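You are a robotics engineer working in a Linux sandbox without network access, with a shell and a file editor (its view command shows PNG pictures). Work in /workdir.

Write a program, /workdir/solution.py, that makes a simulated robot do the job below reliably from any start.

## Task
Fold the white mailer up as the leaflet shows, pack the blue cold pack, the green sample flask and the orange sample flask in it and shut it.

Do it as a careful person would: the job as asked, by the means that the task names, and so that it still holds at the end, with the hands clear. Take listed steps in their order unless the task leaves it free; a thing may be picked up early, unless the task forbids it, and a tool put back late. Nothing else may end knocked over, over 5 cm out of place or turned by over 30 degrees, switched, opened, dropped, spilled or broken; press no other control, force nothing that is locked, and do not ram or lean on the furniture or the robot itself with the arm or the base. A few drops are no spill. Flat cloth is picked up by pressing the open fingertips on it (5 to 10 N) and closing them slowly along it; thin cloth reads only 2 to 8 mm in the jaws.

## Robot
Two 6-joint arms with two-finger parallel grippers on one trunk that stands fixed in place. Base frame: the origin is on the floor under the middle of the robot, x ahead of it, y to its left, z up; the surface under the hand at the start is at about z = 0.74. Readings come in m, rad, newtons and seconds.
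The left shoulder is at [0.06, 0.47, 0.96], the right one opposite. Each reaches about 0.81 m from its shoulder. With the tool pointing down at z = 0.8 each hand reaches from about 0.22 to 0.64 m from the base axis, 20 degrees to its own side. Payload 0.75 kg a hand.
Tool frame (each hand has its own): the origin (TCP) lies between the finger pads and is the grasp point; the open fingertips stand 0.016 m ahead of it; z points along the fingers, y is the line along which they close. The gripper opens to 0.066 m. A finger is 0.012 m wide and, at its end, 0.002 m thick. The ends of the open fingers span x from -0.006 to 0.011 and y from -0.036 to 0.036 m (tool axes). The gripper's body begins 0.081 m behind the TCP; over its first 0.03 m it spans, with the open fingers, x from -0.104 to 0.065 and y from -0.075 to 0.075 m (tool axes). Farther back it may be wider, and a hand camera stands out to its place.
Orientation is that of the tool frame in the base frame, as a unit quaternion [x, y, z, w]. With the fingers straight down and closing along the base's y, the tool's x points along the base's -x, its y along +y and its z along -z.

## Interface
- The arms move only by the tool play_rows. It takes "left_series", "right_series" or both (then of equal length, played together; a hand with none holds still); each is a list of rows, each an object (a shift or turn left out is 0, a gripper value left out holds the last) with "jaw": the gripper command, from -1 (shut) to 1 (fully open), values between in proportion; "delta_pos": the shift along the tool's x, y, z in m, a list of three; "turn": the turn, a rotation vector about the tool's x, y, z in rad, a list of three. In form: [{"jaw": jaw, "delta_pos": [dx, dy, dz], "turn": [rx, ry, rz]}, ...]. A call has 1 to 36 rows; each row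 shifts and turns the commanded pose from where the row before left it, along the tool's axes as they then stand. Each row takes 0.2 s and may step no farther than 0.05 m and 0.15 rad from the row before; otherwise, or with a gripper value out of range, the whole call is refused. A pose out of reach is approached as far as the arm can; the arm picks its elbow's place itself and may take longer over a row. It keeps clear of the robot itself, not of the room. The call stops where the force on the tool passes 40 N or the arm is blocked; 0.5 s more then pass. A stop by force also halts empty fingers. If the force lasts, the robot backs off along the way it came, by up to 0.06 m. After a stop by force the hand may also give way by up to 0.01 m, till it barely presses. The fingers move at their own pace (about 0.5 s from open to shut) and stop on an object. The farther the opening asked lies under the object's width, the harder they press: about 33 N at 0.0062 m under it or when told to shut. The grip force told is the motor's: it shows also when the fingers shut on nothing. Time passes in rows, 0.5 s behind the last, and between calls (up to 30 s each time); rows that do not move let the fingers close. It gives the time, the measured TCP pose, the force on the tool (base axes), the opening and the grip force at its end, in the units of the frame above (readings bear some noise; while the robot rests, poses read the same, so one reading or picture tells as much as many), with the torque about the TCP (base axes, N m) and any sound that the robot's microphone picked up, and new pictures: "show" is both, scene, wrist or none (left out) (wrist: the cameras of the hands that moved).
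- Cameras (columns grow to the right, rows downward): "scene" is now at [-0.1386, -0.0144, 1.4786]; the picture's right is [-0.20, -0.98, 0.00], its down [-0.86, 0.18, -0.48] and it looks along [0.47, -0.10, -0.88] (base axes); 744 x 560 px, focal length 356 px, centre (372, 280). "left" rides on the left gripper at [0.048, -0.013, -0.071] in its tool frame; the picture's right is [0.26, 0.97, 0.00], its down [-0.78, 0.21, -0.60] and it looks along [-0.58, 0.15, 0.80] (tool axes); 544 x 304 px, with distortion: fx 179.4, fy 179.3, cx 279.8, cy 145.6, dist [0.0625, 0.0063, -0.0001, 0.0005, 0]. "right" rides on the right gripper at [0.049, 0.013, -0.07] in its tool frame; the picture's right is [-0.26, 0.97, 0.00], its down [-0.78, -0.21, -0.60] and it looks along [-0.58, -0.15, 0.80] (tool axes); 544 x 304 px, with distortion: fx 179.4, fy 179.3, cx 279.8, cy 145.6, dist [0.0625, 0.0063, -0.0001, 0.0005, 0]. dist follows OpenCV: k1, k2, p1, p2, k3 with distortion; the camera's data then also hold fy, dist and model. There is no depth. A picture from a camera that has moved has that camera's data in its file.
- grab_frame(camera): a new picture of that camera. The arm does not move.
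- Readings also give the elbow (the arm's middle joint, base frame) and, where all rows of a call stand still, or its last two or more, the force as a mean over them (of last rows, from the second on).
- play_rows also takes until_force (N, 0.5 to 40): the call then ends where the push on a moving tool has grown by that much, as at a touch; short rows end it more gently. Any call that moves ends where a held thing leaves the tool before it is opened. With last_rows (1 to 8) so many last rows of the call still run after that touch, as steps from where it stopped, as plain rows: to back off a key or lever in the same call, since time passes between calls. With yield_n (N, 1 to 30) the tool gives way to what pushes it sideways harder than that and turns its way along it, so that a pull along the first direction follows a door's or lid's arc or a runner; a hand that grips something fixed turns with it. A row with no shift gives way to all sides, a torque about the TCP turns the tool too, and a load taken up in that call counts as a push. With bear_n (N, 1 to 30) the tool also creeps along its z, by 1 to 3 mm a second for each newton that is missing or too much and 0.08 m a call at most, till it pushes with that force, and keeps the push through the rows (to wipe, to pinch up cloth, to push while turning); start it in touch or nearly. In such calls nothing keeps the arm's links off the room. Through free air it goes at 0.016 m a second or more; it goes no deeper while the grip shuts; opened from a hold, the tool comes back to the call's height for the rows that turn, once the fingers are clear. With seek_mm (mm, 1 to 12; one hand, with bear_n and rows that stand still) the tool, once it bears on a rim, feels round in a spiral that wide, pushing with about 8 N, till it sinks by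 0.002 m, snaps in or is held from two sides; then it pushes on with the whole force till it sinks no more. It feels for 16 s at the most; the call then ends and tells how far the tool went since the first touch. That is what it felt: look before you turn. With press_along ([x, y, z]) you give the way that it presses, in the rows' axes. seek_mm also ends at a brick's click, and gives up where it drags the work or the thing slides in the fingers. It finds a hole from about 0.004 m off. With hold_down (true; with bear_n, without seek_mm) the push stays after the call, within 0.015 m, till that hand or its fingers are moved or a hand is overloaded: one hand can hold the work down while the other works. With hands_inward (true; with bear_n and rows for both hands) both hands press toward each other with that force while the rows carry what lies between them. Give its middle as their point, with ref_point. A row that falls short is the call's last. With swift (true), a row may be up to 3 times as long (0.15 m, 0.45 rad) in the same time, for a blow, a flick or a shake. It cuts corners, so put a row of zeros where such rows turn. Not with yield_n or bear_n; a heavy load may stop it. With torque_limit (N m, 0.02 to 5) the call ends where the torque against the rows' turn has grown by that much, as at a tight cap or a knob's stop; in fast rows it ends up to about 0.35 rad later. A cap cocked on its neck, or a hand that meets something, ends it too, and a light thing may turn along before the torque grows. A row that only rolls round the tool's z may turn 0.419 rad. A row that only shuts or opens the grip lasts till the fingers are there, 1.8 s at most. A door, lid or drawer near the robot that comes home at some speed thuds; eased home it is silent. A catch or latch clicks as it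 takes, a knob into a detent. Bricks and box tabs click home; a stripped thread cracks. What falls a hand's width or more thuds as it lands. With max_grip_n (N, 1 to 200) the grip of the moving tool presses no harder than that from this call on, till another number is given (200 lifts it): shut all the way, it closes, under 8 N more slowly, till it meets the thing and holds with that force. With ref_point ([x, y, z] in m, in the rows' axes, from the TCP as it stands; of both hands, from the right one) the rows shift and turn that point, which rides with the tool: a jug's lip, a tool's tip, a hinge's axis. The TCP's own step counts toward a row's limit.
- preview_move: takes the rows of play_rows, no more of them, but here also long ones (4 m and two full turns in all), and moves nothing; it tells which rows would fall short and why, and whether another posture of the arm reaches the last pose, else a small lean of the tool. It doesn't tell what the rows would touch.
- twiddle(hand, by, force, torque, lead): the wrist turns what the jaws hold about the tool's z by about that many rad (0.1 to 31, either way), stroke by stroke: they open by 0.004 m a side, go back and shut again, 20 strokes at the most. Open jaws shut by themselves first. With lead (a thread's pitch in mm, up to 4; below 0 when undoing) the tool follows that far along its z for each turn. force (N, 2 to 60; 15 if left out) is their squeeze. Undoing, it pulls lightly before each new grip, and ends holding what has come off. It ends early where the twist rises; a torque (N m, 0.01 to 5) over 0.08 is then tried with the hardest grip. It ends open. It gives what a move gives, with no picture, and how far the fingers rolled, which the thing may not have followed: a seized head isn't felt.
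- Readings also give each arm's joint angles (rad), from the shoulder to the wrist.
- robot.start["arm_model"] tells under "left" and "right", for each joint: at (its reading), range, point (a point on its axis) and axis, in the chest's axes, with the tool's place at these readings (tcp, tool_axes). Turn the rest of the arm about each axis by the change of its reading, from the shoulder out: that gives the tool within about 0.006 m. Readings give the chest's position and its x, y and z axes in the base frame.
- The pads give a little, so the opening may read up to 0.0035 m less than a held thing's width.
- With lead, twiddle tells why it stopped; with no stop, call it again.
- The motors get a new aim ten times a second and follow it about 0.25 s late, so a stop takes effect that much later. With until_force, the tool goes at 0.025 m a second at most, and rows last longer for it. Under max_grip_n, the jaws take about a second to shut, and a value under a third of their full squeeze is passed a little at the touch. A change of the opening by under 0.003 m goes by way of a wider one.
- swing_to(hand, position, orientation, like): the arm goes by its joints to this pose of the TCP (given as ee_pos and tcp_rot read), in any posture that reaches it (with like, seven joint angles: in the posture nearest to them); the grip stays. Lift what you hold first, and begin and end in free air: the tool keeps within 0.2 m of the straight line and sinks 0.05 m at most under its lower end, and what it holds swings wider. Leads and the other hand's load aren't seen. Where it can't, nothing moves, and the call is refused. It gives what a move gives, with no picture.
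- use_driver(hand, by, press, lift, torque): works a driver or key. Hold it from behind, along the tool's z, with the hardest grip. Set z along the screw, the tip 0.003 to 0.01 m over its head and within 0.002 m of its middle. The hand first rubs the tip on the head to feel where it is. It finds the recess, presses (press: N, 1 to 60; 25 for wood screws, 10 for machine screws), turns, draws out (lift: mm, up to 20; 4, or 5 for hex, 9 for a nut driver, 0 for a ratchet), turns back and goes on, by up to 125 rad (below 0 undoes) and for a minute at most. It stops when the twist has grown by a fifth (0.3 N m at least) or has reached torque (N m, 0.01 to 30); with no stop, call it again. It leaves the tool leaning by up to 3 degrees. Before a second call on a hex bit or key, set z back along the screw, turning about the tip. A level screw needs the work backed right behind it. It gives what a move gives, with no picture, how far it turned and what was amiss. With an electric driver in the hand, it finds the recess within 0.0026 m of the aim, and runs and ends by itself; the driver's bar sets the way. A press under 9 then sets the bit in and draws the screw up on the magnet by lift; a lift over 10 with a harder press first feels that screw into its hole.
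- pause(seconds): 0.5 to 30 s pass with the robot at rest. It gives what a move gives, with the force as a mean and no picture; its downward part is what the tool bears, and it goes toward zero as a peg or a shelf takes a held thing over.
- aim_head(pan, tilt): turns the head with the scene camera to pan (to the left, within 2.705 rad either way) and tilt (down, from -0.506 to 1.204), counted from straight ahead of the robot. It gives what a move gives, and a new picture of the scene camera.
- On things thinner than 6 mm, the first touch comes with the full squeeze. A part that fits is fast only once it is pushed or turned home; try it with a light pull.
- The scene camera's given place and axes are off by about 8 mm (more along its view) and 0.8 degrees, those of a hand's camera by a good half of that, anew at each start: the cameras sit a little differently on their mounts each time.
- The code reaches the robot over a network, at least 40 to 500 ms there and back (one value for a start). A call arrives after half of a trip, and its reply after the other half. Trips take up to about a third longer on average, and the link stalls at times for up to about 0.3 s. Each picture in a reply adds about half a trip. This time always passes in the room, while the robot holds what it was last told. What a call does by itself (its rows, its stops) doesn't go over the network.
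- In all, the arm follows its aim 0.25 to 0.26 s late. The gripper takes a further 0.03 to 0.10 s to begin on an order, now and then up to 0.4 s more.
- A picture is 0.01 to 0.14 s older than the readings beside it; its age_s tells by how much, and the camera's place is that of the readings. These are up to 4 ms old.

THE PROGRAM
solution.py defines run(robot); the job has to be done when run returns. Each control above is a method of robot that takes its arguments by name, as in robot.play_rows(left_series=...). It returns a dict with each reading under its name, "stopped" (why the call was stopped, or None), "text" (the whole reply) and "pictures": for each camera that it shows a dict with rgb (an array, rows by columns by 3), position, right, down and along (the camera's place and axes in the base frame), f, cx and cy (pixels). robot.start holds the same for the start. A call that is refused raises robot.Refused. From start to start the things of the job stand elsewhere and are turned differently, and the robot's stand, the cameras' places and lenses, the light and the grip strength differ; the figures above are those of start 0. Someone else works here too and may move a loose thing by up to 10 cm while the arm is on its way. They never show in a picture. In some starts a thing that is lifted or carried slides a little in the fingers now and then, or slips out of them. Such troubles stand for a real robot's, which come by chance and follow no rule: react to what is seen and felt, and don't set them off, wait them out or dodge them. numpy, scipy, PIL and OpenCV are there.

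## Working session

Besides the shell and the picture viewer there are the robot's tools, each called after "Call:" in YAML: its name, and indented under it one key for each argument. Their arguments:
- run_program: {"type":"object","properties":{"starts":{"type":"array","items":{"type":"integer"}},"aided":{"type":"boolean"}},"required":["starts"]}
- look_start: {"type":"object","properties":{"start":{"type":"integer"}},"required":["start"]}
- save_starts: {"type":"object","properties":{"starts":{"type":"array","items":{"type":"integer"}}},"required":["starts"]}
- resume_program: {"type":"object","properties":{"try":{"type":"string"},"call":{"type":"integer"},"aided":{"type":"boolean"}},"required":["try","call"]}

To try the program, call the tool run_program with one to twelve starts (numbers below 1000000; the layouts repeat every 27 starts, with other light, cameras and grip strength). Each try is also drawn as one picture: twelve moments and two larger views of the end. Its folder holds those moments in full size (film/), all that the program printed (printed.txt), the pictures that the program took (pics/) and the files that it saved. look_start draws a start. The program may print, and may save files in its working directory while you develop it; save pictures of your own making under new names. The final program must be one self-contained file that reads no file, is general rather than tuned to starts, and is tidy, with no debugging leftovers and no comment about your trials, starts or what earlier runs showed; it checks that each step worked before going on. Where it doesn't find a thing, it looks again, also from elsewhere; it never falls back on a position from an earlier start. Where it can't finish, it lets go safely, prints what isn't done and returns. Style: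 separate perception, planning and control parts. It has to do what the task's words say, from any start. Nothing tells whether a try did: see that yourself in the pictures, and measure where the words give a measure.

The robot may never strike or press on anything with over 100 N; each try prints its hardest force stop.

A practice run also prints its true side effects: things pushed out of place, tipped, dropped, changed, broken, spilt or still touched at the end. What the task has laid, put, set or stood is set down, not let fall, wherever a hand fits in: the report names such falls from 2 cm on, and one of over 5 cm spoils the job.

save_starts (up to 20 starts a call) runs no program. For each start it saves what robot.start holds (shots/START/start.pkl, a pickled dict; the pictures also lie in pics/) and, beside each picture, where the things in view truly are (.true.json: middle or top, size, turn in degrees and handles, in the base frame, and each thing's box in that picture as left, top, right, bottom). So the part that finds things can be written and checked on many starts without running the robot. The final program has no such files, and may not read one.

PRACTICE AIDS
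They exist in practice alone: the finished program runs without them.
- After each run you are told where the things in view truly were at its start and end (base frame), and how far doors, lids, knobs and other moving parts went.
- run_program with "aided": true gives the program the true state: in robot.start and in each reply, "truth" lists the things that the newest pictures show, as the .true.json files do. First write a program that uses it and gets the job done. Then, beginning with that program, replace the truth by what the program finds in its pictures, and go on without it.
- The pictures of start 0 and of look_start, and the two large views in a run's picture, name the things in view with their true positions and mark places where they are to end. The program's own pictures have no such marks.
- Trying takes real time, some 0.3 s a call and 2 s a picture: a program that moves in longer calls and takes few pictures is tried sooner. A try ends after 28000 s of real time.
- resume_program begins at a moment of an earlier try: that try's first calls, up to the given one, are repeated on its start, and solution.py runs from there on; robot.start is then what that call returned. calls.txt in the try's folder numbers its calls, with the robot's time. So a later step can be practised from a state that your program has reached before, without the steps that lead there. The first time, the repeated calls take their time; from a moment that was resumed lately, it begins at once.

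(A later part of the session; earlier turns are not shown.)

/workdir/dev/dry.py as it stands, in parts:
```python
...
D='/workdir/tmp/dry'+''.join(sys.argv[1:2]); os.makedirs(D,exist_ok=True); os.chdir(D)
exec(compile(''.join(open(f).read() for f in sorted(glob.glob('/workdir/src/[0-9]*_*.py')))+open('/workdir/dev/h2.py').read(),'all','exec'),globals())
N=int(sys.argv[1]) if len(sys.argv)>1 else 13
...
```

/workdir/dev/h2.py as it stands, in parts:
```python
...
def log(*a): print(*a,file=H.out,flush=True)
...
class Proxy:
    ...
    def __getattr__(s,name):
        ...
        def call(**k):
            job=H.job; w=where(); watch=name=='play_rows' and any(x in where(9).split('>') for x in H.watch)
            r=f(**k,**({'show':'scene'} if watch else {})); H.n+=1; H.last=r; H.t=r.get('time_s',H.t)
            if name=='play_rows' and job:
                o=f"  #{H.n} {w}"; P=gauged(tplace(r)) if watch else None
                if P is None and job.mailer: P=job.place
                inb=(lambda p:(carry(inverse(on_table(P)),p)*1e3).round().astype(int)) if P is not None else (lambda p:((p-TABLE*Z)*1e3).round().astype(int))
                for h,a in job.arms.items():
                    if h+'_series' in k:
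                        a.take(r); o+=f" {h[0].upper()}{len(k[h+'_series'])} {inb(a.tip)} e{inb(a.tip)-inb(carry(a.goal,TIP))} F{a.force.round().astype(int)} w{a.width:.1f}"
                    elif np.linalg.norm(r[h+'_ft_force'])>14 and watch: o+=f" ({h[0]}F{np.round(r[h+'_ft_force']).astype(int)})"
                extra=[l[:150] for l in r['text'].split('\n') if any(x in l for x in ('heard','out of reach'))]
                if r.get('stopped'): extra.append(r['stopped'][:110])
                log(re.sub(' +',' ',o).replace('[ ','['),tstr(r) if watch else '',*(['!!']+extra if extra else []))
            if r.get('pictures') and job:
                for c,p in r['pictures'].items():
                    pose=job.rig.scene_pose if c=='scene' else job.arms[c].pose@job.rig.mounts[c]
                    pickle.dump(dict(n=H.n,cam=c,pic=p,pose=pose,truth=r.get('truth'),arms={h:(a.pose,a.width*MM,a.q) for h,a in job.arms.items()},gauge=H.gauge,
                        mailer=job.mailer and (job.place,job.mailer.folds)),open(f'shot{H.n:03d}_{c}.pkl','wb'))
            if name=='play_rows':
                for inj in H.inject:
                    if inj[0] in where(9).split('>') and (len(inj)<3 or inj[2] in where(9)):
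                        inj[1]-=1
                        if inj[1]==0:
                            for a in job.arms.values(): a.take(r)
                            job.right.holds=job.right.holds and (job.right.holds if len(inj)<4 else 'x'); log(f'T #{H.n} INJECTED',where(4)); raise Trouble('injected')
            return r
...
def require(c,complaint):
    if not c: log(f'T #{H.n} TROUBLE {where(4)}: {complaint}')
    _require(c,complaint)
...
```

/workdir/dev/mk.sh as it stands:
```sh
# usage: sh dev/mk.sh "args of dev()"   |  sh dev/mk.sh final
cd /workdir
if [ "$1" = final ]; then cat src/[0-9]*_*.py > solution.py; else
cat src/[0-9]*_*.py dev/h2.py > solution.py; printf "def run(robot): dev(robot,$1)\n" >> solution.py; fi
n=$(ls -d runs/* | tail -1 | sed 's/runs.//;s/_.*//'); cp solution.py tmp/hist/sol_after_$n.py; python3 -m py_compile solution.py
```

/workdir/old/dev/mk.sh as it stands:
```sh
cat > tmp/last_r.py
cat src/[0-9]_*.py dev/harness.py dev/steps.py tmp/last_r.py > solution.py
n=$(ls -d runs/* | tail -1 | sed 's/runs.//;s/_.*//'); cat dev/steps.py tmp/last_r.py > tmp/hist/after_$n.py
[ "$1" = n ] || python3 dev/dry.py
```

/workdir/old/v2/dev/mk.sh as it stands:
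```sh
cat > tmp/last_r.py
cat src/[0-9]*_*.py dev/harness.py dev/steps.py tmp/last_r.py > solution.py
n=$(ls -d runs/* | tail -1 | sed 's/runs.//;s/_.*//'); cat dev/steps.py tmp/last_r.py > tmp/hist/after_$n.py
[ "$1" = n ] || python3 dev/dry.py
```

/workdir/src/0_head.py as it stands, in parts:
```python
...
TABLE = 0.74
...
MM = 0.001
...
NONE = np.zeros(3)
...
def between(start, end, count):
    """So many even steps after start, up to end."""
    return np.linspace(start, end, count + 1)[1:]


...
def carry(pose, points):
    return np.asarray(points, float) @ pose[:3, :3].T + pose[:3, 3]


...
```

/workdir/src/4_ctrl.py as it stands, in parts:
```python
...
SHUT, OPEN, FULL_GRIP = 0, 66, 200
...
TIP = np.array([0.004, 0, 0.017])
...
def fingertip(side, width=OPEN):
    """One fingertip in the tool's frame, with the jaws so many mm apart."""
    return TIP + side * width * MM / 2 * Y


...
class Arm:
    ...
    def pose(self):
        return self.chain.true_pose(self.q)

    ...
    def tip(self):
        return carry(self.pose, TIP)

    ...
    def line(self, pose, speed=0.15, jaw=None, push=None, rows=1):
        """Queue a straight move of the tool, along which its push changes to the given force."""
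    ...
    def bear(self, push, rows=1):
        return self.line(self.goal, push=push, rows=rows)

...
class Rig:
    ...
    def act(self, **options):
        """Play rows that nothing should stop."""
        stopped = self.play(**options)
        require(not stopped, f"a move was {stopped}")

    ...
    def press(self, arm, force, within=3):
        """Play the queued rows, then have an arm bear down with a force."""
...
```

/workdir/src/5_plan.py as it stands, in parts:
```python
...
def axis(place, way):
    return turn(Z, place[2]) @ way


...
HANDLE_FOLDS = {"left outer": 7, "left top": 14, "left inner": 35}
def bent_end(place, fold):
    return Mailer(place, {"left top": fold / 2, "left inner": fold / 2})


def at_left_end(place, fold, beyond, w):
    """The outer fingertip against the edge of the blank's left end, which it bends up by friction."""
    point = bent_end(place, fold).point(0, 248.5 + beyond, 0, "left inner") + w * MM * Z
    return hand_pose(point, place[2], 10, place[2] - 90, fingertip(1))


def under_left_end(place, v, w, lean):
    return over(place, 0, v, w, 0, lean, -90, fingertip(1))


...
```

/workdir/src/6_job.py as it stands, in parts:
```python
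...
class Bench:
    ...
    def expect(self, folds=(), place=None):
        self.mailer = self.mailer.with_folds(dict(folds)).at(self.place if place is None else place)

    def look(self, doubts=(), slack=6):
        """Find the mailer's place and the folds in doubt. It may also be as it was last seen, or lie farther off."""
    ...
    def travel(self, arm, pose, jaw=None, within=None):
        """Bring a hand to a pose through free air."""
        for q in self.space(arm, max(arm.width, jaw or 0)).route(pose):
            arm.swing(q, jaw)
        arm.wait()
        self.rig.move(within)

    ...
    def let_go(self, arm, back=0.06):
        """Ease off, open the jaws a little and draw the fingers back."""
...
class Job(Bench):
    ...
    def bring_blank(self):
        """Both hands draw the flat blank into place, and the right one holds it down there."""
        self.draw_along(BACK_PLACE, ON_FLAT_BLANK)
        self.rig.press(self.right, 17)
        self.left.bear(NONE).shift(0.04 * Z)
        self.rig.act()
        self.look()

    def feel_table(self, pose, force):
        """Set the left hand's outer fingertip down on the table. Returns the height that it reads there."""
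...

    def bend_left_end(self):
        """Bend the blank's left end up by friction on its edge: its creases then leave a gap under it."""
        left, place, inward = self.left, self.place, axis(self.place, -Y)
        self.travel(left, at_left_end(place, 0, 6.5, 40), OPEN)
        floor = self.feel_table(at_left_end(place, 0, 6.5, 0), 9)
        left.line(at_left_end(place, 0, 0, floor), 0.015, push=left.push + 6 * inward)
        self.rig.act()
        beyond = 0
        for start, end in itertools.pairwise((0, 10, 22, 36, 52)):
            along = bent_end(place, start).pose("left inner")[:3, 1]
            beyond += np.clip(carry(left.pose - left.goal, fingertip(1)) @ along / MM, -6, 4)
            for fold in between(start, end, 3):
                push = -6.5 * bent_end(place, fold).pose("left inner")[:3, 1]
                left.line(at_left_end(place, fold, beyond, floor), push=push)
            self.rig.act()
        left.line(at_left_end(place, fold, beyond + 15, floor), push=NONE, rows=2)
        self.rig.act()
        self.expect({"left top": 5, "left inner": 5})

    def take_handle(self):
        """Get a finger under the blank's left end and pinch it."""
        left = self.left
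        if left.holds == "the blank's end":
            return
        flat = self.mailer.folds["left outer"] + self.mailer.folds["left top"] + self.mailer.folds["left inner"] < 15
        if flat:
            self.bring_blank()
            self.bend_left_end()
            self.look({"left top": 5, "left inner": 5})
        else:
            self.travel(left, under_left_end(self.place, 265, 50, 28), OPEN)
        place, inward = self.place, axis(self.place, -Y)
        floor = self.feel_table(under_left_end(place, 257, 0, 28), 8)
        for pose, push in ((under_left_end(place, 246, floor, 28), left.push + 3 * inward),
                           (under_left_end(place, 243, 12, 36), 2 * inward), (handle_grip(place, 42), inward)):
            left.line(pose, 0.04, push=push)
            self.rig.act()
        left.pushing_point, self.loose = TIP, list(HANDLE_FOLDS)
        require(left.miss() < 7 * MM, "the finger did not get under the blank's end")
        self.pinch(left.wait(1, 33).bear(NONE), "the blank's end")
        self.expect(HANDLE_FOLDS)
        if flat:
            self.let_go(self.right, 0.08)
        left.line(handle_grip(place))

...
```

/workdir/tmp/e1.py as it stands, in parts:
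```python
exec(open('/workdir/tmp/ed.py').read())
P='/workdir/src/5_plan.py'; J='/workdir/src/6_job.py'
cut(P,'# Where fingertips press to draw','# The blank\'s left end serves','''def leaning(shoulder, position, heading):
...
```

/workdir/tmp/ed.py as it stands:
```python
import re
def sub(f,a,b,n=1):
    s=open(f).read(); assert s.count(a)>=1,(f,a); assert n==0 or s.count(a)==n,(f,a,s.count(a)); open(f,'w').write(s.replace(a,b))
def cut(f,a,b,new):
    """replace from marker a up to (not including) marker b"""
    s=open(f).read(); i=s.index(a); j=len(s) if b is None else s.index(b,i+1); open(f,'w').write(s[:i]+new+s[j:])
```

Call:
run_program:
  starts: [18,26,3,6,25,20]
  aided: true

```text
start 18: the program ran to its end; ended at 141 s after 79 calls; force stops 0; side effects: sample box left inner is still touched; picture: runs/108_start18/film.png
truly, at the start (base frame, m): white mailer middle [0.295, -0.201, 0.741], turned -80.0 degrees; blue cold pack middle [0.383, 0.081, 0.748], turned -4.0 degrees; white mailer inside top [0.299, -0.2, 0.743], turned -80.0 degrees; green sample flask middle [0.537, 0.043, 0.749], turned -108.0 degrees; orange sample flask middle [0.467, -0.375, 0.749], turned -78.0 degrees; white mailer right outer wall middle [0.319, -0.33, 0.741], turned to -0.0 degrees (shut 90.0, open 0.0); white mailer right wall top middle [0.326, -0.37, 0.741], turned to 0.0 degrees (shut 90.0, open 0.0); white mailer right back ear middle [0.41, -0.298, 0.741], turned to 0.0 degrees (shut 90.0, open 0.0); white mailer right inner wall middle [0.333, -0.41, 0.741], turned to 0.0 degrees (shut 90.0, open 0.0); white mailer right front ear middle [0.222, -0.332, 0.741], turned to -0.0 degrees (shut 90.0, open 0.0); white mailer back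 wall middle [0.39, -0.184, 0.741], turned to -0.0 degrees (shut 90.0, open 0.0); white mailer left inner wall middle [0.257, 0.008, 0.741], turned to 0.0 degrees (shut 90.0, open 0.0); white mailer front wall middle [0.201, -0.218, 0.741], turned to -0.0 degrees (shut 90.0, open 0.0); white mailer left wall top middle [0.265, -0.032, 0.741], turned to 0.0 degrees (shut 90.0, open 0.0); white mailer left outer wall middle [0.272, -0.072, 0.741], turned to -0.0 degrees (shut 90.0, open 0.0); white mailer right lid wing middle [0.503, -0.275, 0.741], turned to 0.0 degrees (shut 90.0, open 0.0)
truly, at the end (base frame, m): white mailer middle [0.306, -0.219, 0.741], turned -89.0 degrees; blue cold pack middle [0.41, 0.114, 0.748], turned -4.0 degrees; white mailer inside top [0.31, -0.219, 0.743], turned -89.0 degrees; green sample flask middle [0.537, 0.043, 0.749], turned -108.0 degrees; orange sample flask middle [0.471, -0.457, 0.749], turned -78.0 degrees; white mailer left inner wall middle [0.301, -0.016, 0.773], turned to 29.3 degrees (shut 90.0, open 0.0); white mailer left wall top middle [0.301, -0.048, 0.748], turned to 6.9 degrees (shut 90.0, open 0.0); white mailer left outer wall middle [0.302, -0.088, 0.745], turned to 4.7 degrees (shut 90.0, open 0.0); white mailer back wall middle [0.402, -0.217, 0.742], turned to 0.0 degrees (shut 90.0, open 0.0); white mailer left back ear middle [0.398, -0.1, 0.742], turned to 0.0 degrees (shut 90.0, open 0.0); white mailer right outer wall middle [0.309, -0.35, 0.742], turned to 0.0 degrees (shut 90.0, open 0.0); white mailer front wall middle [0.21, -0.222, 0.742], turned to 0.1 degrees (shut 90.0, open 0.0); white mailer left front ear middle [0.208, -0.105, 0.742], turned to 0.0 degrees (shut 90.0, open 0.0);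 white mailer right back ear middle [0.404, -0.333, 0.742], turned to 0.0 degrees (shut 90.0, open 0.0); white mailer right front ear middle [0.214, -0.338, 0.742], turned to 0.0 degrees (shut 90.0, open 0.0); white mailer right wall top middle [0.31, -0.391, 0.742], turned to -0.0 degrees (shut 90.0, open 0.0)
truly, parts that move: white mailer right outer wall turns from 90 (shut) to 0 (open) degrees: -0 at the start, -0 to 0.3 on the way, 0 at the end; white mailer right wall top turns from 90 (shut) to 0 (open) degrees: 0 at the start, 0 to 0 on the way, -0 at the end; white mailer right back ear turns from 90 (shut) to 0 (open) degrees: 0 at the start, 0 to 0 on the way, 0 at the end; white mailer right inner wall turns from 90 (shut) to 0 (open) degrees: 0 at the start, 0 to 0 on the way, 0 at the end; white mailer right front ear turns from 90 (shut) to 0 (open) degrees: -0 at the start, -0 to -0 on the way, 0 at the end; white mailer back wall turns from 90 (shut) to 0 (open) degrees: -0 at the start, -0 to -0 on the way, 0 at the end; white mailer left inner wall turns from 90 (shut) to 0 (open) degrees: 0 at the start, -0.1 to 37.3 on the way, 29.3 at the end; white mailer front wall turns from 90 (shut) to 0 (open) degrees: -0 at the start, -0 to 0.1 on the way, 0.1 at the end

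start 26: the program ran to its end; ended at 151 s after 86 calls; force stops 0; side effects: sample box left inner is still touched; picture: runs/108_start26/film.png
truly, at the start (base frame, m): white mailer middle [0.32, -0.253, 0.741], turned -88.0 degrees; blue cold pack middle [0.36, 0.106, 0.748], turned 9.0 degrees; white mailer inside top [0.324, -0.252, 0.743], turned -88.0 degrees; green sample flask middle [0.436, -0.045, 0.749], turned -82.0 degrees; orange sample flask middle [0.555, -0.473, 0.749], turned -74.0 degrees; white mailer right outer wall middle [0.324, -0.383, 0.741], turned to -0.0 degrees (shut 90.0, open 0.0); white mailer left inner wall middle [0.313, -0.041, 0.741], turned to 0.0 degrees (shut 90.0, open 0.0); white mailer right wall top middle [0.326, -0.424, 0.741], turned to 0.0 degrees (shut 90.0, open 0.0); white mailer left wall top middle [0.314, -0.081, 0.741], turned to 0.0 degrees (shut 90.0, open 0.0); white mailer right back ear middle [0.419, -0.366, 0.741], turned to 0.0 degrees (shut 90.0, open 0.0); white mailer right front ear middle [0.229, -0.372, 0.741], turned to -0.0 degrees (shut 90.0, open 0.0); white mailer right inner wall middle [0.327, -0.465, 0.741], turned to 0.0 degrees (shut 90.0, open 0.0); white mailer left outer wall middle [0.316, -0.122, 0.741], turned to -0.0 degrees (shut 90.0, open 0.0); white mailer back wall middle [0.417, -0.249, 0.741], turned to -0.0 degrees (shut 90.0, open 0.0); white mailer front wall middle [0.224, -0.256, 0.741], turned to -0.0 degrees (shut 90.0, open 0.0); white mailer left back ear middle [0.411, -0.133, 0.741], turned to 0.0 degrees (shut 90.0, open 0.0)
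truly, at the end (base frame, m): white mailer middle [0.309, -0.22, 0.742], turned -89.0 degrees; blue cold pack middle [0.41, 0.116, 0.748], turned 8.0 degrees; white mailer inside top [0.313, -0.22, 0.743], turned -89.0 degrees; green sample flask middle [0.516, 0.05, 0.749], turned -82.0 degrees; orange sample flask middle [0.47, -0.458, 0.749], turned -74.0 degrees; white mailer left inner wall middle [0.304, -0.018, 0.772], turned to 32.2 degrees (shut 90.0, open 0.0); white mailer left wall top middle [0.305, -0.049, 0.747], turned to 5.1 degrees (shut 90.0, open 0.0); white mailer left outer wall middle [0.306, -0.089, 0.744], turned to 3.8 degrees (shut 90.0, open 0.0); white mailer back wall middle [0.405, -0.218, 0.742], turned to -0.0 degrees (shut 90.0, open 0.0); white mailer front wall middle [0.213, -0.223, 0.742], turned to 0.1 degrees (shut 90.0, open 0.0); white mailer left back ear middle [0.401, -0.102, 0.742], turned to 0.0 degrees (shut 90.0, open 0.0); white mailer left front ear middle [0.211, -0.106, 0.742], turned to 0.0 degrees (shut 90.0, open 0.0); white mailer right outer wall middle [0.312, -0.351, 0.742], turned to 0.0 degrees (shut 90.0, open 0.0); white mailer right back ear middle [0.407, -0.334, 0.742], turned to 0.0 degrees (shut 90.0, open 0.0); white mailer right front ear middle [0.216, -0.339, 0.742], turned to 0.0 degrees (shut 90.0, open 0.0); white mailer right wall top middle [0.313, -0.392, 0.742], turned to -0.0 degrees (shut 90.0, open 0.0)
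truly, parts that move: white mailer right outer wall turns from 90 (shut) to 0 (open) degrees: -0 at the start, -0 to -0 on the way, 0 at the end; white mailer left inner wall turns from 90 (shut) to 0 (open) degrees: 0 at the start, 0 to 48 on the way, 32.2 at the end; white mailer right wall top turns from 90 (shut) to 0 (open) degrees: 0 at the start, 0 to 0 on the way, -0 at the end; white mailer left wall top turns from 90 (shut) to 0 (open) degrees: 0 at the start, -0.2 to 11.8 on the way, 5.1 at the end; white mailer right back ear turns from 90 (shut) to 0 (open) degrees: 0 at the start, 0 to 0 on the way, 0 at the end; white mailer right front ear turns from 90 (shut) to 0 (open) degrees: -0 at the start, -0 to -0 on the way, 0 at the end; white mailer right inner wall turns from 90 (shut) to 0 (open) degrees: 0 at the start, 0 to 0 on the way, 0 at the end; white mailer left outer wall turns from 90 (shut) to 0 (open) degrees: -0 at the start, -0.1 to 4.7 on the way, 3.8 at the end

start 3: the program ran to its end; ended at 190 s after 112 calls; force stops 0; side effects: sample box left inner is still touched; picture: runs/108_start3/film.png
truly, at the start (base frame, m): white mailer middle [0.251, -0.166, 0.741], turned -104.0 degrees; blue cold pack middle [0.414, 0.066, 0.748], turned -27.0 degrees; white mailer inside top [0.255, -0.167, 0.743], turned -104.0 degrees; green sample flask middle [0.525, 0.015, 0.749], turned -95.0 degrees; orange sample flask middle [0.567, -0.419, 0.749], turned -91.0 degrees; white mailer right back ear middle [0.315, -0.303, 0.741], turned to 0.0 degrees (shut 90.0, open 0.0); white mailer left inner wall middle [0.303, 0.039, 0.741], turned to 0.0 degrees (shut 90.0, open 0.0); white mailer left wall top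 middle [0.293, 0.0, 0.741], turned to 0.0 degrees (shut 90.0, open 0.0); white mailer right lid wing middle [0.41, -0.32, 0.741], turned to 0.0 degrees (shut 90.0, open 0.0); white mailer left outer wall middle [0.283, -0.039, 0.741], turned to 0.0 degrees (shut 90.0, open 0.0); white mailer right wall top middle [0.209, -0.333, 0.741], turned to 0.0 degrees (shut 90.0, open 0.0); white mailer right outer wall middle [0.219, -0.293, 0.741], turned to 0.0 degrees (shut 90.0, open 0.0); white mailer right inner wall middle [0.199, -0.372, 0.741], turned to 0.0 degrees (shut 90.0, open 0.0); white mailer left back ear middle [0.372, -0.077, 0.741], turned to 0.0 degrees (shut 90.0, open 0.0); white mailer back wall middle [0.345, -0.19, 0.741], turned to -0.0 degrees (shut 90.0, open 0.0); white mailer lid middle [0.437, -0.213, 0.741], turned to -0.0 degrees (shut 90.0, open 0.0)
truly, at the end (base frame, m): white mailer middle [0.314, -0.227, 0.741], turned -87.0 degrees; blue cold pack middle [0.419, 0.112, 0.748], turned -27.0 degrees; white mailer inside top [0.318, -0.227, 0.743], turned -87.0 degrees; green sample flask middle [0.525, 0.015, 0.749], turned -95.0 degrees; orange sample flask middle [0.476, -0.46, 0.749], turned -91.0 degrees; white mailer left inner wall middle [0.303, -0.025, 0.772], turned to 30.5 degrees (shut 90.0, open 0.0); white mailer left wall top middle [0.305, -0.055, 0.747], turned to 7.3 degrees (shut 90.0, open 0.0); white mailer left outer wall middle [0.307, -0.096, 0.744], turned to 3.5 degrees (shut 90.0, open 0.0); white mailer back wall middle [0.41, -0.222, 0.742], turned to 0.0 degrees (shut 90.0, open 0.0); white mailer left back ear middle [0.403, -0.106, 0.742], turned to 0.3 degrees (shut 90.0, open 0.0); white mailer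 front wall middle [0.218, -0.232, 0.742], turned to 0.1 degrees (shut 90.0, open 0.0); white mailer left front ear middle [0.213, -0.116, 0.742], turned to 0.0 degrees (shut 90.0, open 0.0); white mailer right outer wall middle [0.321, -0.358, 0.742], turned to 0.1 degrees (shut 90.0, open 0.0); white mailer right back ear middle [0.415, -0.338, 0.742], turned to 0.1 degrees (shut 90.0, open 0.0); white mailer right front ear middle [0.225, -0.348, 0.742], turned to 0.2 degrees (shut 90.0, open 0.0); white mailer right wall top middle [0.323, -0.399, 0.742], turned to -0.1 degrees (shut 90.0, open 0.0)
truly, parts that move: white mailer right back ear turns from 90 (shut) to 0 (open) degrees: 0 at the start, 0 to 0.1 on the way, 0.1 at the end; white mailer left inner wall turns from 90 (shut) to 0 (open) degrees: 0 at the start, -0.7 to 38.3 on the way, 30.5 at the end; white mailer left wall top turns from 90 (shut) to 0 (open) degrees: 0 at the start, -0.6 to 12.2 on the way, 7.3 at the end; white mailer right lid wing turns from 90 (shut) to 0 (open) degrees: 0 at the start, 0 to 0.2 on the way, 0.2 at the end; white mailer left outer wall turns from 90 (shut) to 0 (open) degrees: 0 at the start, -0.1 to 4.3 on the way, 3.5 at the end; white mailer right wall top turns from 90 (shut) to 0 (open) degrees: 0 at the start, -0.1 to 0 on the way, -0.1 at the end; white mailer right outer wall turns from 90 (shut) to 0 (open) degrees: 0 at the start, 0 to 0.4 on the way, 0.1 at the end; white mailer right inner wall turns from 90 (shut) to 0 (open) degrees: 0 at the start, -0.1 to 0 on the way, -0.1 at the end

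start 6: the program ran to its end; ended at 218 s after 115 calls; force stops 0; side effects: sample box left inner is still touched; picture: runs/108_start6/film.png
truly, at the start (base frame, m): white mailer middle [0.263, -0.204, 0.741], turned -91.0 degrees; blue cold pack middle [0.353, 0.103, 0.748], turned -2.0 degrees; white mailer inside top [0.267, -0.204, 0.743], turned -91.0 degrees; green sample flask middle [0.52, 0.022, 0.749], turned -88.0 degrees; orange sample flask middle [0.414, -0.417, 0.749], turned -76.0 degrees; white mailer right lid wing middle [0.451, -0.318, 0.741], turned to 0.0 degrees (shut 90.0, open 0.0); white mailer left inner wall middle [0.268, 0.008, 0.741], turned to 0.0 degrees (shut 90.0, open 0.0); white mailer left back ear middle [0.36, -0.089, 0.741], turned to 0.0 degrees (shut 90.0, open 0.0); white mailer left wall top middle [0.267, -0.032, 0.741], turned to 0.0 degrees (shut 90.0, open 0.0); white mailer right back ear middle [0.355, -0.322, 0.741], turned to 0.0 degrees (shut 90.0, open 0.0); white mailer left outer wall middle [0.266, -0.073, 0.741], turned to -0.0 degrees (shut 90.0, open 0.0); white mailer left lid wing middle [0.456, -0.098, 0.741], turned to 0.0 degrees (shut 90.0, open 0.0); white mailer lid middle [0.454, -0.208, 0.741], turned to -0.0 degrees (shut 90.0, open 0.0); white mailer right wall top middle [0.259, -0.375, 0.741], turned to 0.0 degrees (shut 90.0, open 0.0); white mailer right inner wall middle [0.258, -0.416, 0.741], turned to 0.0 degrees (shut 90.0, open 0.0); white mailer right outer wall middle [0.26, -0.335, 0.741], turned to -0.0 degrees (shut 90.0, open 0.0)
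truly, at the end (base frame, m): white mailer middle [0.305, -0.214, 0.741], turned -88.0 degrees; blue cold pack middle [0.412, 0.116, 0.748], turned -2.0 degrees; white mailer inside top [0.309, -0.214, 0.743], turned -88.0 degrees; green sample flask middle [0.52, 0.022, 0.749], turned -88.0 degrees; orange sample flask middle [0.466, -0.456, 0.749], turned -76.0 degrees; white mailer left inner wall middle [0.298, -0.011, 0.773], turned to 30.8 degrees (shut 90.0, open 0.0); white mailer left wall top middle [0.299, -0.042, 0.748], turned to 5.2 degrees (shut 90.0, open 0.0); white mailer left outer wall middle [0.3, -0.083, 0.745], turned to 4.8 degrees (shut 90.0, open 0.0); white mailer back wall middle [0.402, -0.21, 0.741], turned to -0.0 degrees (shut 90.0, open 0.0); white mailer front wall middle [0.209, -0.217, 0.742], turned to 0.1 degrees (shut 90.0, open 0.0); white mailer left back ear middle [0.396, -0.094, 0.742], turned to 0.0 degrees (shut 90.0, open 0.0); white mailer left front ear middle [0.206, -0.101, 0.742], turned to 0.0 degrees (shut 90.0, open 0.0); white mailer right outer wall middle [0.31, -0.345, 0.742], turned to 0.1 degrees (shut 90.0, open 0.0); white mailer right back ear middle [0.404, -0.327, 0.742], turned to 0.1 degrees (shut 90.0, open 0.0); white mailer right front ear middle [0.214, -0.333, 0.742], turned to 0.0 degrees (shut 90.0, open 0.0); white mailer right wall top middle [0.311, -0.385, 0.742], turned to -0.1 degrees (shut 90.0, open 0.0)
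truly, parts that move: white mailer right lid wing turns from 90 (shut) to 0 (open) degrees: 0 at the start, 0 to 0.1 on the way, 0.1 at the end; white mailer left inner wall turns from 90 (shut) to 0 (open) degrees: 0 at the start, -0.5 to 45.3 on the way, 30.8 at the end; white mailer left back ear turns from 90 (shut) to 0 (open) degrees: 0 at the start, 0 to 0 on the way, 0 at the end; white mailer left wall top turns from 90 (shut) to 0 (open) degrees: 0 at the start, -0.4 to 12.2 on the way, 5.2 at the end; white mailer right back ear turns from 90 (shut) to 0 (open) degrees: 0 at the start, 0 to 0.1 on the way, 0.1 at the end; white mailer left outer wall turns from 90 (shut) to 0 (open) degrees: -0 at the start, -0.1 to 6 on the way, 4.8 at the end; white mailer left lid wing turns from 90 (shut) to 0 (open) degrees: 0 at the start, 0 to 0 on the way, -0 at the end; white mailer lid turns from 90 (shut) to 0 (open) degrees: -0 at the start, -0 to -0 on the way, -0 at the end

start 25: the program ran to its end; ended at 201 s after 115 calls; force stops 0; side effects: sample box left inner is still touched; picture: runs/108_start25/film.png
truly, at the start (base frame, m): white mailer middle [0.281, -0.241, 0.741], turned -109.0 degrees; blue cold pack middle [0.377, 0.101, 0.748], turned 1.0 degrees; white mailer inside top [0.285, -0.243, 0.743], turned -109.0 degrees; green sample flask middle [0.468, -0.009, 0.749], turned -90.0 degrees; orange sample flask middle [0.555, -0.483, 0.749], turned -68.0 degrees; white mailer right lid wing middle [0.426, -0.407, 0.741], turned to 0.0 degrees (shut 90.0, open 0.0); white mailer right back ear middle [0.333, -0.382, 0.741], turned to 0.0 degrees (shut 90.0, open 0.0); white mailer left inner wall middle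 [0.349, -0.041, 0.741], turned to 0.0 degrees (shut 90.0, open 0.0); white mailer left wall top middle [0.336, -0.079, 0.741], turned to 0.0 degrees (shut 90.0, open 0.0); white mailer lid middle [0.462, -0.303, 0.741], turned to -0.0 degrees (shut 90.0, open 0.0); white mailer left front ear middle [0.228, -0.101, 0.741], turned to -0.0 degrees (shut 90.0, open 0.0); white mailer left outer wall middle [0.323, -0.117, 0.741], turned to -0.0 degrees (shut 90.0, open 0.0); white mailer back wall middle [0.372, -0.273, 0.741], turned to -0.0 degrees (shut 90.0, open 0.0); white mailer right outer wall middle [0.239, -0.366, 0.741], turned to -0.0 degrees (shut 90.0, open 0.0); white mailer right wall top middle [0.225, -0.404, 0.741], turned to 0.0 degrees (shut 90.0, open 0.0); white mailer right inner wall middle [0.212, -0.442, 0.741], turned to 0.0 degrees (shut 90.0, open 0.0)
truly, at the end (base frame, m): white mailer middle [0.311, -0.22, 0.742], turned -90.0 degrees; blue cold pack middle [0.419, 0.11, 0.748], turned 2.0 degrees; white mailer inside top [0.315, -0.22, 0.743], turned -90.0 degrees; green sample flask middle [0.468, -0.009, 0.749], turned -90.0 degrees; orange sample flask middle [0.482, -0.468, 0.749], turned -72.0 degrees; white mailer left inner wall middle [0.31, -0.018, 0.775], turned to 25.0 degrees (shut 90.0, open 0.0); white mailer left wall top middle [0.31, -0.049, 0.75], turned to 10.4 degrees (shut 90.0, open 0.0); white mailer left outer wall middle [0.31, -0.089, 0.745], turned to 5.5 degrees (shut 90.0, open 0.0); white mailer back wall middle [0.407, -0.22, 0.742], turned to 0.0 degrees (shut 90.0, open 0.0); white mailer left back ear middle [0.406, -0.104, 0.742], turned to 0.3 degrees (shut 90.0, open 0.0); white mailer front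 wall middle [0.214, -0.22, 0.742], turned to 0.1 degrees (shut 90.0, open 0.0); white mailer left front ear middle [0.215, -0.104, 0.742], turned to 0.0 degrees (shut 90.0, open 0.0); white mailer right outer wall middle [0.311, -0.351, 0.742], turned to 0.0 degrees (shut 90.0, open 0.0); white mailer right back ear middle [0.406, -0.336, 0.742], turned to 0.1 degrees (shut 90.0, open 0.0); white mailer right front ear middle [0.216, -0.337, 0.742], turned to 0.0 degrees (shut 90.0, open 0.0); white mailer right wall top middle [0.311, -0.392, 0.742], turned to -0.0 degrees (shut 90.0, open 0.0)
truly, parts that move: white mailer right lid wing turns from 90 (shut) to 0 (open) degrees: 0 at the start, 0 to 0.2 on the way, 0.2 at the end; white mailer right back ear turns from 90 (shut) to 0 (open) degrees: 0 at the start, 0 to 0.1 on the way, 0.1 at the end; white mailer left inner wall turns from 90 (shut) to 0 (open) degrees: 0 at the start, -0.1 to 30.7 on the way, 25 at the end; white mailer left wall top turns from 90 (shut) to 0 (open) degrees: 0 at the start, -1.9 to 14.7 on the way, 10.4 at the end; white mailer lid turns from 90 (shut) to 0 (open) degrees: -0 at the start, -0 to -0 on the way, -0 at the end; white mailer left front ear turns from 90 (shut) to 0 (open) degrees: -0 at the start, -0 to -0 on the way, 0 at the end; white mailer left outer wall turns from 90 (shut) to 0 (open) degrees: -0 at the start, -0 to 7.6 on the way, 5.5 at the end; white mailer back wall turns from 90 (shut) to 0 (open) degrees: -0 at the start, -0 to 0.1 on the way, 0 at the end

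start 20: the program ran to its end; ended at 205 s after 115 calls; force stops 0; side effects: sample box left inner is still touched; picture: runs/108_start20/film.png
truly, at the start (base frame, m): white mailer middle [0.276, -0.197, 0.741], turned -111.0 degrees; blue cold pack middle [0.383, 0.09, 0.748], turned 5.0 degrees; white mailer inside top [0.28, -0.199, 0.743], turned -111.0 degrees; green sample flask middle [0.517, 0.012, 0.749], turned -105.0 degrees; orange sample flask middle [0.526, -0.476, 0.749], turned -72.0 degrees; white mailer left inner wall middle [0.351, 0.001, 0.741], turned to 0.0 degrees (shut 90.0, open 0.0); white mailer left wall top middle [0.337, -0.036, 0.741], turned to 0.0 degrees (shut 90.0, open 0.0); white mailer left outer wall middle [0.322, -0.075, 0.741], turned to -0.0 degrees (shut 90.0, open 0.0); white mailer right lid wing middle [0.416, -0.368, 0.741], turned to 0.0 degrees (shut 90.0, open 0.0); white mailer left back ear middle [0.406, -0.122, 0.741], turned to 0.0 degrees (shut 90.0, open 0.0); white mailer left front ear middle [0.228, -0.055, 0.741], turned to -0.0 degrees (shut 90.0, open 0.0); white mailer right back ear middle [0.324, -0.34, 0.741], turned to 0.0 degrees (shut 90.0, open 0.0); white mailer lid middle [0.455, -0.265, 0.741], turned to -0.0 degrees (shut 90.0, open 0.0); white mailer back wall middle [0.366, -0.231, 0.741], turned to -0.0 degrees (shut 90.0, open 0.0); white mailer tuck flap middle [0.54, -0.297, 0.741], turned to -0.0 degrees (shut 90.0, open 0.0); white mailer right outer wall middle [0.23, -0.32, 0.741], turned to -0.0 degrees (shut 90.0, open 0.0)
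truly, at the end (base frame, m): white mailer middle [0.313, -0.225, 0.742], turned -92.0 degrees; blue cold pack middle [0.417, 0.115, 0.748], turned 5.0 degrees; white mailer inside top [0.317, -0.225, 0.743], turned -92.0 degrees; green sample flask middle [0.517, 0.012, 0.749], turned -105.0 degrees; orange sample flask middle [0.476, -0.462, 0.749], turned -72.0 degrees; white mailer left inner wall middle [0.319, -0.022, 0.777], turned to 19.3 degrees (shut 90.0, open 0.0); white mailer left wall top middle [0.318, -0.054, 0.753], turned to 12.4 degrees (shut 90.0, open 0.0); white mailer left outer wall middle [0.317, -0.094, 0.747], turned to 7.6 degrees (shut 90.0, open 0.0); white mailer back wall middle [0.41, -0.227, 0.741], turned to -0.0 degrees (shut 90.0, open 0.0); white mailer left front ear middle [0.222, -0.106, 0.742], turned to 0.0 degrees (shut 90.0, open 0.0); white mailer front wall middle [0.217, -0.222, 0.742], turned to 0.2 degrees (shut 90.0, open 0.0); white mailer right outer wall middle [0.31, -0.356, 0.742], turned to 0.1 degrees (shut 90.0, open 0.0); white mailer left back ear middle [0.412, -0.111, 0.742], turned to 0.0 degrees (shut 90.0, open 0.0); white mailer right back ear middle [0.405, -0.344, 0.742], turned to 0.3 degrees (shut 90.0, open 0.0); white mailer right front ear middle [0.215, -0.338, 0.742], turned to 0.1 degrees (shut 90.0, open 0.0); white mailer right wall top middle [0.308, -0.396, 0.742], turned to -0.1 degrees (shut 90.0, open 0.0)
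truly, parts that move: white mailer left inner wall turns from 90 (shut) to 0 (open) degrees: 0 at the start, 0 to 19.3 on the way, 19.3 at the end; white mailer left wall top turns from 90 (shut) to 0 (open) degrees: 0 at the start, -1.5 to 12.4 on the way, 12.4 at the end; white mailer left outer wall turns from 90 (shut) to 0 (open) degrees: -0 at the start, -0 to 9.1 on the way, 7.6 at the end; white mailer right lid wing turns from 90 (shut) to 0 (open) degrees: 0 at the start, 0 to 0.1 on the way, 0.1 at the end; white mailer left back ear turns from 90 (shut) to 0 (open) degrees: 0 at the start, 0 to 0.1 on the way, 0 at the end; white mailer left front ear turns from 90 (shut) to 0 (open) degrees: -0 at the start, -0 to -0 on the way, 0 at the end; white mailer right back ear turns from 90 (shut) to 0 (open) degrees: 0 at the start, 0 to 0.3 on the way, 0.3 at the end; white mailer lid turns from 90 (shut) to 0 (open) degrees: -0 at the start, -0 to -0 on the way, -0 at the end
```

```bash
cd /workdir; cat > dev/hd.sh <<'E'
# handle lines of a run
for d in /workdir/runs/$1_start*; do echo "== $(basename $d)"; grep -E "bend_left_end|^ #[0-9]+ take_handle L|^T|^L.*take_handle \(" $d/log.txt | grep -vE "travel|feel_table" | sed -E 's/take_handle>bend_left_end/b/;s/take_handle/h/;s/ w6[0-9.]*//;s/ tilt [0-9]+//' | cut -c1-${3:-130} | head -${2:-11}; done
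E
sh dev/hd.sh 108
```

```text
== 108_start18
 #64 b L3 [-2 214 6] e[-2 -2 1] F[-6 24 11] (rF[2 -1 17]) (306 -217 1.5)
 #65 b L3 [-2 214 10] e[-3 -1 -8] F[4 4 -6] (rF[3 -1 17]) (306 -219 1.7) Lo=2
 #66 b L3 [-1 212 21] e[-3 4 -12] F[-1 15 -5] (rF[2 0 18]) (306 -219 1.9) Lt=6 Li=6
 #67 b L3 [-2 207 36] e[-3 6 -12] F[-3 18 -1] (rF[2 -1 20]) (306 -220 1.5) Lt=11 Li=13
 #68 b L3 [-2 191 60] e[-2 3 -1] F[-8 24 10] (rF[2 0 19]) (306 -221 1.5) Lt=10 Li=37
 #69 b L2 [1 197 70] e[1 0 -3] F[7 -14 -4] (rF[3 -2 19]) (306 -221 1.5) Li=15
L #70 t128 h (306 -221 1.3) err (-1 -0 -0.2) Lt=7/-0 Li=7/15 mis 0.0 |
 #73 h L2 [0 217 16] e[0 0 0] F[-4 12 7] (rF[2 -2 19]) (306 -221 1.5) Li=15
 #74 h L2 [-3 211 33] e[-3 -5 2] F[6 -8 -6] (rF[2 -2 20]) (306 -221 1.5) Li=15
 #75 h L2 [-1 207 40] e[-1 -3 4] F[1 -3 4] (rF[1 -2 19]) (306 -221 1.5) Li=17
== 108_start20
 #66 b L3 [-2 215 6] e[-2 -2 1] F[-1 15 10] (rF[-6 -2 17]) (304 -216 -2.2)
 #67 b L3 [-2 215 11] e[-4 -2 -7] F[1 11 -6] (rF[-4 -4 17]) (305 -219 -1.2) Lo=2
 #68 b L3 [-3 213 21] e[-5 3 -11] F[2 13 -5] (rF[-5 -3 17]) (305 -220 -1.2) Lt=6 Li=6
 #69 b L3 [-2 208 37] e[-3 5 -10] F[-1 15 -2] (rF[-4 -4 16]) (306 -222 -1.0) Lt=12 Li=13
 #70 b L3 [-19 180 54] e[-20 -10 -6] F[-7 12 2] (rF[-4 -4 17]) (306 -223 -1.0)
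 #71 b L2 [4 202 66] e[3 3 -6] F[7 -13 -4] (rF[-4 -4 17]) (306 -223 -1.0)
L #72 t137 h (306 -223 -1.2) err (-0 0 -0.2) Lt=1/-1 Li=2/1 mis 0.001 |
 #76 h L2 [-5 218 16] e[-5 1 0] F[-8 16 7] (rF[-3 -3 17]) (306 -223 -1.0)
 #77 h L2 [-2 216 35] e[0 -1 4] F[7 -9 -5] (rF[-4 -4 17]) (307 -224 -1.4) Li=3
 #78 h L2 [-3 208 43] e[-1 -3 7] F[1 -2 3] (rF[-2 -4 17]) (307 -224 -1.4) Li=3
T #78 TROUBLE h: the finger did not get under the blank's end
== 108_start25
 #66 b L3 [-3 213 6] e[-3 -3 1] F[-4 23 13] (rF[-4 -2 16]) (304 -215 -2.7)
 #67 b L3 [-3 213 11] e[-7 -4 -7] F[2 9 -6] (rF[-5 -7 15]) (305 -220 -1.6) Lo=2
 #68 b L3 [-3 213 20] e[-10 0 -11] F[1 11 -5] (rF[-5 -5 14]) (307 -225 -0.2) Lt=5 Li=5
 #69 b L3 [-3 209 35] e[-9 3 -8] F[-7 23 4] (rF[-3 -7 16]) (308 -229 -0.1) Lt=10 Li=12
 #70 b L3 [-3 204 44] e[-6 8 -10] F[-10 26 7] (rF[-2 -7 15]) (310 -232 -0.1) Lt=13 Li=18
 #71 b L2 [2 206 61] e[-2 1 -5] F[6 -13 -3] (rF[-3 -8 15]) (310 -232 -0.1) Lt=-2 Li=2
L #72 t135 h (309 -232 -0.2) err (-0 -0 -0.1) Lt=1/-2 Li=2/2 mis 0.0 |
 #77 h L2 [0 221 16] e[0 5 0] F[-4 12 7] (rF[-2 -4 14]) (310 -232 -0.2) Lt=-2 Li=2
 #78 h L2 [-2 219 27] e[-2 3 -4] F[6 -3 -5] (rF[-2 -8 16]) (310 -232 -0.2) Li=5
 #79 h L2 [0 223 30] e[3 10 -6] F[0 10 8] (rF[-4 -8 25]) (311 -236 -0.4) Li=4
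T #79 TROUBLE h: the finger did not get under the blank's end
== 108_start26
 #71 b L3 [-2 214 6] e[-3 -1 1] F[-6 25 13] (rF[1 -6 16]) (311 -224 1.5)
 #72 b L3 [-2 214 9] e[-3 1 -9] F[3 11 -6] (rF[1 -6 17]) (311 -224 1.5)
 #73 b L3 [-2 212 23] e[-3 4 -10] F[0 14 -4] (rF[1 -7 17]) (311 -224 1.5) Lt=6 Li=7
 #74 b L3 [-2 207 38] e[-3 7 -11] F[-2 16 -1] (rF[1 -6 16]) (311 -224 1.5) Lt=12 Li=14
 #75 b L3 [-3 184 67] e[-3 -2 3] F[-7 19 11] (rF[1 -6 17]) (311 -224 1.4) Lt=7 Li=48
 #76 b L2 [0 196 72] e[0 1 -4] F[4 -8 -4] (rF[0 -6 16]) (311 -224 1.4) Li=20
L #77 t139 h (311 -225 1.4) err (-0 -1 0.1) Lt=9/-0 Li=9/20 mis 0.0 |
 #80 h L2 [-2 214 16] e[-2 -2 1] F[-4 12 8] (rF[0 -7 16]) (311 -224 1.3) Li=20
 #81 h L2 [-3 211 33] e[-3 -4 2] F[6 -8 -5] (rF[0 -7 16]) (311 -224 1.3) Li=20
 #82 h L2 [-1 207 39] e[-1 -2 3] F[0 -2 4] (rF[2 -5 16]) (311 -224 1.3) Li=20
== 108_start3
 #64 b L3 [-5 214 6] e[-5 -5 1] F[-6 18 9] (rF[-4 -1 16]) (307 -216 -1.3)
 #65 b L3 [-6 214 12] e[-14 -8 -6] F[1 6 -6] (rF[-3 -4 17]) (310 -226 1.5) Lo=2
 #66 b L3 [-8 212 24] e[-15 -4 -6] F[-5 16 -2] (rF[-3 -6 16]) (311 -229 1.9) Lt=6 Li=7
 #67 b L3 [-7 208 36] e[-14 0 -4] F[-10 26 6] (rF[-2 -6 17]) (313 -233 2.6) Lt=11 Li=13
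 #68 b L3 [-7 206 39] e[-10 6 -11] F[-12 29 8] (rF[0 -7 16]) (316 -237 2.4) Lt=12 Li=15
 #69 b L2 [3 210 58] e[-1 1 -4] F[7 -13 -3] (rF[0 -8 17]) (316 -237 2.4)
L #70 t128 h (315 -236 2.6) err (-1 1 0.2) Lt=1/-1 Li=2/-1 mis 0.0 |
 #73 h L2 [-1 219 16] e[1 2 0] F[-2 10 7] (rF[-1 -6 18]) (316 -237 2.3)
 #74 h L2 [-1 216 32] e[0 -1 1] F[7 -8 -5] (rF[-1 -8 18]) (315 -237 2.5)
 #75 h L2 [-2 208 39] e[-1 -3 3] F[2 -1 2] (rF[0 -6 17]) (315 -237 2.5)
T #76 TROUBLE h>pinch>check_grip: the left hand has no proper hold of the blank's end
== 108_start6
 #62 b L3 [-3 215 5] e[-2 -4 0] F[-2 17 11] (rF[-7 -3 14]) (301 -220 1.2)
 #63 b L3 [-6 215 12] e[-11 -7 -5] F[2 4 -6] (304 -228 3.5) Lo=2
 #64 b L3 [-6 213 25] e[-12 -3 -5] F[-1 9 -2] (306 -231 4.2) Lt=7 Li=8
 #65 b L3 [-6 208 37] e[-11 -1 -4] F[-8 22 5] (308 -236 4.5) Lt=12 Li=13
 #66 b L3 [-12 189 46] e[-16 -9 -4] F[-5 12 2] (309 -238 4.8)
 #67 b L2 [6 208 57] e[2 1 -5] F[6 -12 -3] (309 -238 4.8)
L #68 t137 h (308 -237 5.0) err (-0 1 0.2) Lt=1/-0 Li=1/-0 mis 0.0 |
 #73 h L2 [-1 221 15] e[0 4 0] F[-4 15 12] (309 -237 4.8)
 #74 h L2 [-1 215 34] e[0 -1 3] F[4 -6 -4] (309 -237 4.8)
 #75 h L2 [-3 208 41] e[-2 -2 5] F[0 -1 4] (309 -237 4.8)
T #76 TROUBLE h>pinch>check_grip: the left hand has no proper hold of the blank's end
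```

```bash
cd /workdir; cat > tmp/e2.py <<'E'
exec(open('/workdir/tmp/ed.py').read())
J='/workdir/src/6_job.py'
cut(J,'    def bend_left_end','        place, inward = self.place, axis(self.place, -Y)\n        floor = self.feel_table(under','''    def bend_left_end(self):
        """Bend the blank's left end up by friction on its edge, while the right hand pushes the other way."""
        left, right, place = self.left, self.right, self.place
        inward, hold, beyond = axis(place, -Y), right.push, 0
        self.travel(left, at_left_end(place, 0, 6.5, 40), OPEN)
        floor = self.feel_table(at_left_end(place, 0, 6.5, 0), 9)
        left.line(at_left_end(place, 0, 0, floor), 0.015, push=left.push + 6 * inward)
        right.bear(hold - 3 * inward, rows=3)
        self.rig.act()
        for start, end, force in ((0, 12, 6.5), (12, 32, 8), (32, 48, 8), (48, 58, 6)):
            along = bent_end(place, start).pose("left inner")[:3, 1]
            beyond += np.clip(carry(left.pose - left.goal, fingertip(1)) @ along / MM, -6, 4)
            for fold in between(start, end, 3):
                along = bent_end(place, fold).pose("left inner")[:3, 1]
                left.line(at_left_end(place, fold, beyond, floor), push=-force * along)
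            right.bear(hold - 0.8 * force * inward)
            self.rig.act()
            if left.tip[2] > TABLE + 55 * MM:
                break
        left.line(at_left_end(place, fold, beyond + 15, floor), push=NONE, rows=2)
        right.bear(hold)
        self.rig.act()
        self.expect({"left inner": 12})
        self.look({"left inner": 10}, slack=10)
        require(self.end_rise() > 7, "the blank's end has slipped off the finger")

    def end_rise(self):
        return sum(self.mailer.folds[crease] for crease in HANDLE_FOLDS)

    def take_handle(self):
        """Get a finger under the blank's left end and pinch it."""
        left = self.left
        if left.holds == "the blank's end":
            return
        if self.end_rise() > 7:
            self.travel(left, under_left_end(self.place, 265, 50, 28), OPEN)
        else:
            self.expect(dict.fromkeys(HANDLE_FOLDS, 0))
            self.bring_blank()
            self.bend_left_end()
''')
sub(J,'''        left.pushing_point, self.loose = TIP, list(HANDLE_FOLDS)
''','''        left.pushing_point = TIP
''')
sub(J,'''        if flat:
            self.let_go(self.right, 0.08)
''','''        if self.right.holds:
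            self.let_go(self.right, 0.08)
''')
sub(J,'''        self.rig.press(self.right, 17)
''','''        self.rig.press(self.right, 17)
        self.right.holds = "the blank's floor"
''')
sub(J,'''        if self.end_rise() > 7:
''','''        self.loose = list(HANDLE_FOLDS)
        if self.end_rise() > 7:
''')
sub('/workdir/dev/h2.py',"""                    elif np.linalg.norm(r[h+'_ft_force'])>14 and watch:""","""                    elif np.linalg.norm(r[h+'_ft_force'])>22 and watch:""")
E
python3 tmp/e2.py; grep -n "def take_handle" -A32 src/6_job.py; python3 dev/dry.py 3 3;  sh dev/mk.sh "watch=('take_handle',),stop=3,tries=2"
```

```text
297:    def take_handle(self):
298-        """Get a finger under the blank's left end and pinch it."""
299-        left = self.left
300-        if left.holds == "the blank's end":
301-            return
302-        self.loose = list(HANDLE_FOLDS)
303-        if self.end_rise() > 7:
304-            self.travel(left, under_left_end(self.place, 265, 50, 28), OPEN)
305-        else:
306-            self.expect(dict.fromkeys(HANDLE_FOLDS, 0))
307-            self.bring_blank()
308-            self.bend_left_end()
309-        place, inward = self.place, axis(self.place, -Y)
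310-        floor = self.feel_table(under_left_end(place, 257, 0, 28), 8)
311-        for pose, push in ((under_left_end(place, 246, floor, 28), left.push + 3 * inward),
312-                           (under_left_end(place, 243, 12, 36), 2 * inward), (handle_grip(place, 42), inward)):
313-            left.line(pose, 0.04, push=push)
314-            self.rig.act()
315-        left.pushing_point = TIP
316-        require(left.miss() < 7 * MM, "the finger did not get under the blank's end")
317-        self.pinch(left.wait(1, 33).bear(NONE), "the blank's end")
318-        self.expect(HANDLE_FOLDS)
319-        if self.right.holds:
320-            self.let_go(self.right, 0.08)
321-        left.line(handle_grip(place))
322-
323-    def slide_by_handle(self, to):
324-        self.left.line(shifted(handle_grip(to), 4 * MM * Z), 0.08, push=NONE).line(handle_grip(to))
325-        self.rig.act()
326-        self.check_grip(self.left)
327-        self.expect(place=to)
328-        self.look(dict.fromkeys(HANDLE_FOLDS, 10), slack=10)
329-        require(close_to(self.place, to, 25, 9), "the blank has slipped in the fingers")
S ck#0 t0 real 1 step 0: find the flat mailer
S ck#2 t4 real 2 step 1: make room for the folding
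I drag the blue cold pack left (414 66 -27.0) (415 115 -27.0)
I drag the orange sample flask right (567 -419 -91.0) (470 -460 -91.0)
S ck#14 t23 real 3 step 2: take hold of the blank
S END ck#38 t59 real 4 -
```

```bash
cd /workdir; sed -i 's/require(left.miss() < 7 \* MM, "the finger did not get under/require(left.miss() < 10 * MM, "the finger did not get under/' src/6_job.py; sh dev/mk.sh "watch=('take_handle',),stop=3,tries=2"
```

```text
(no output)
```

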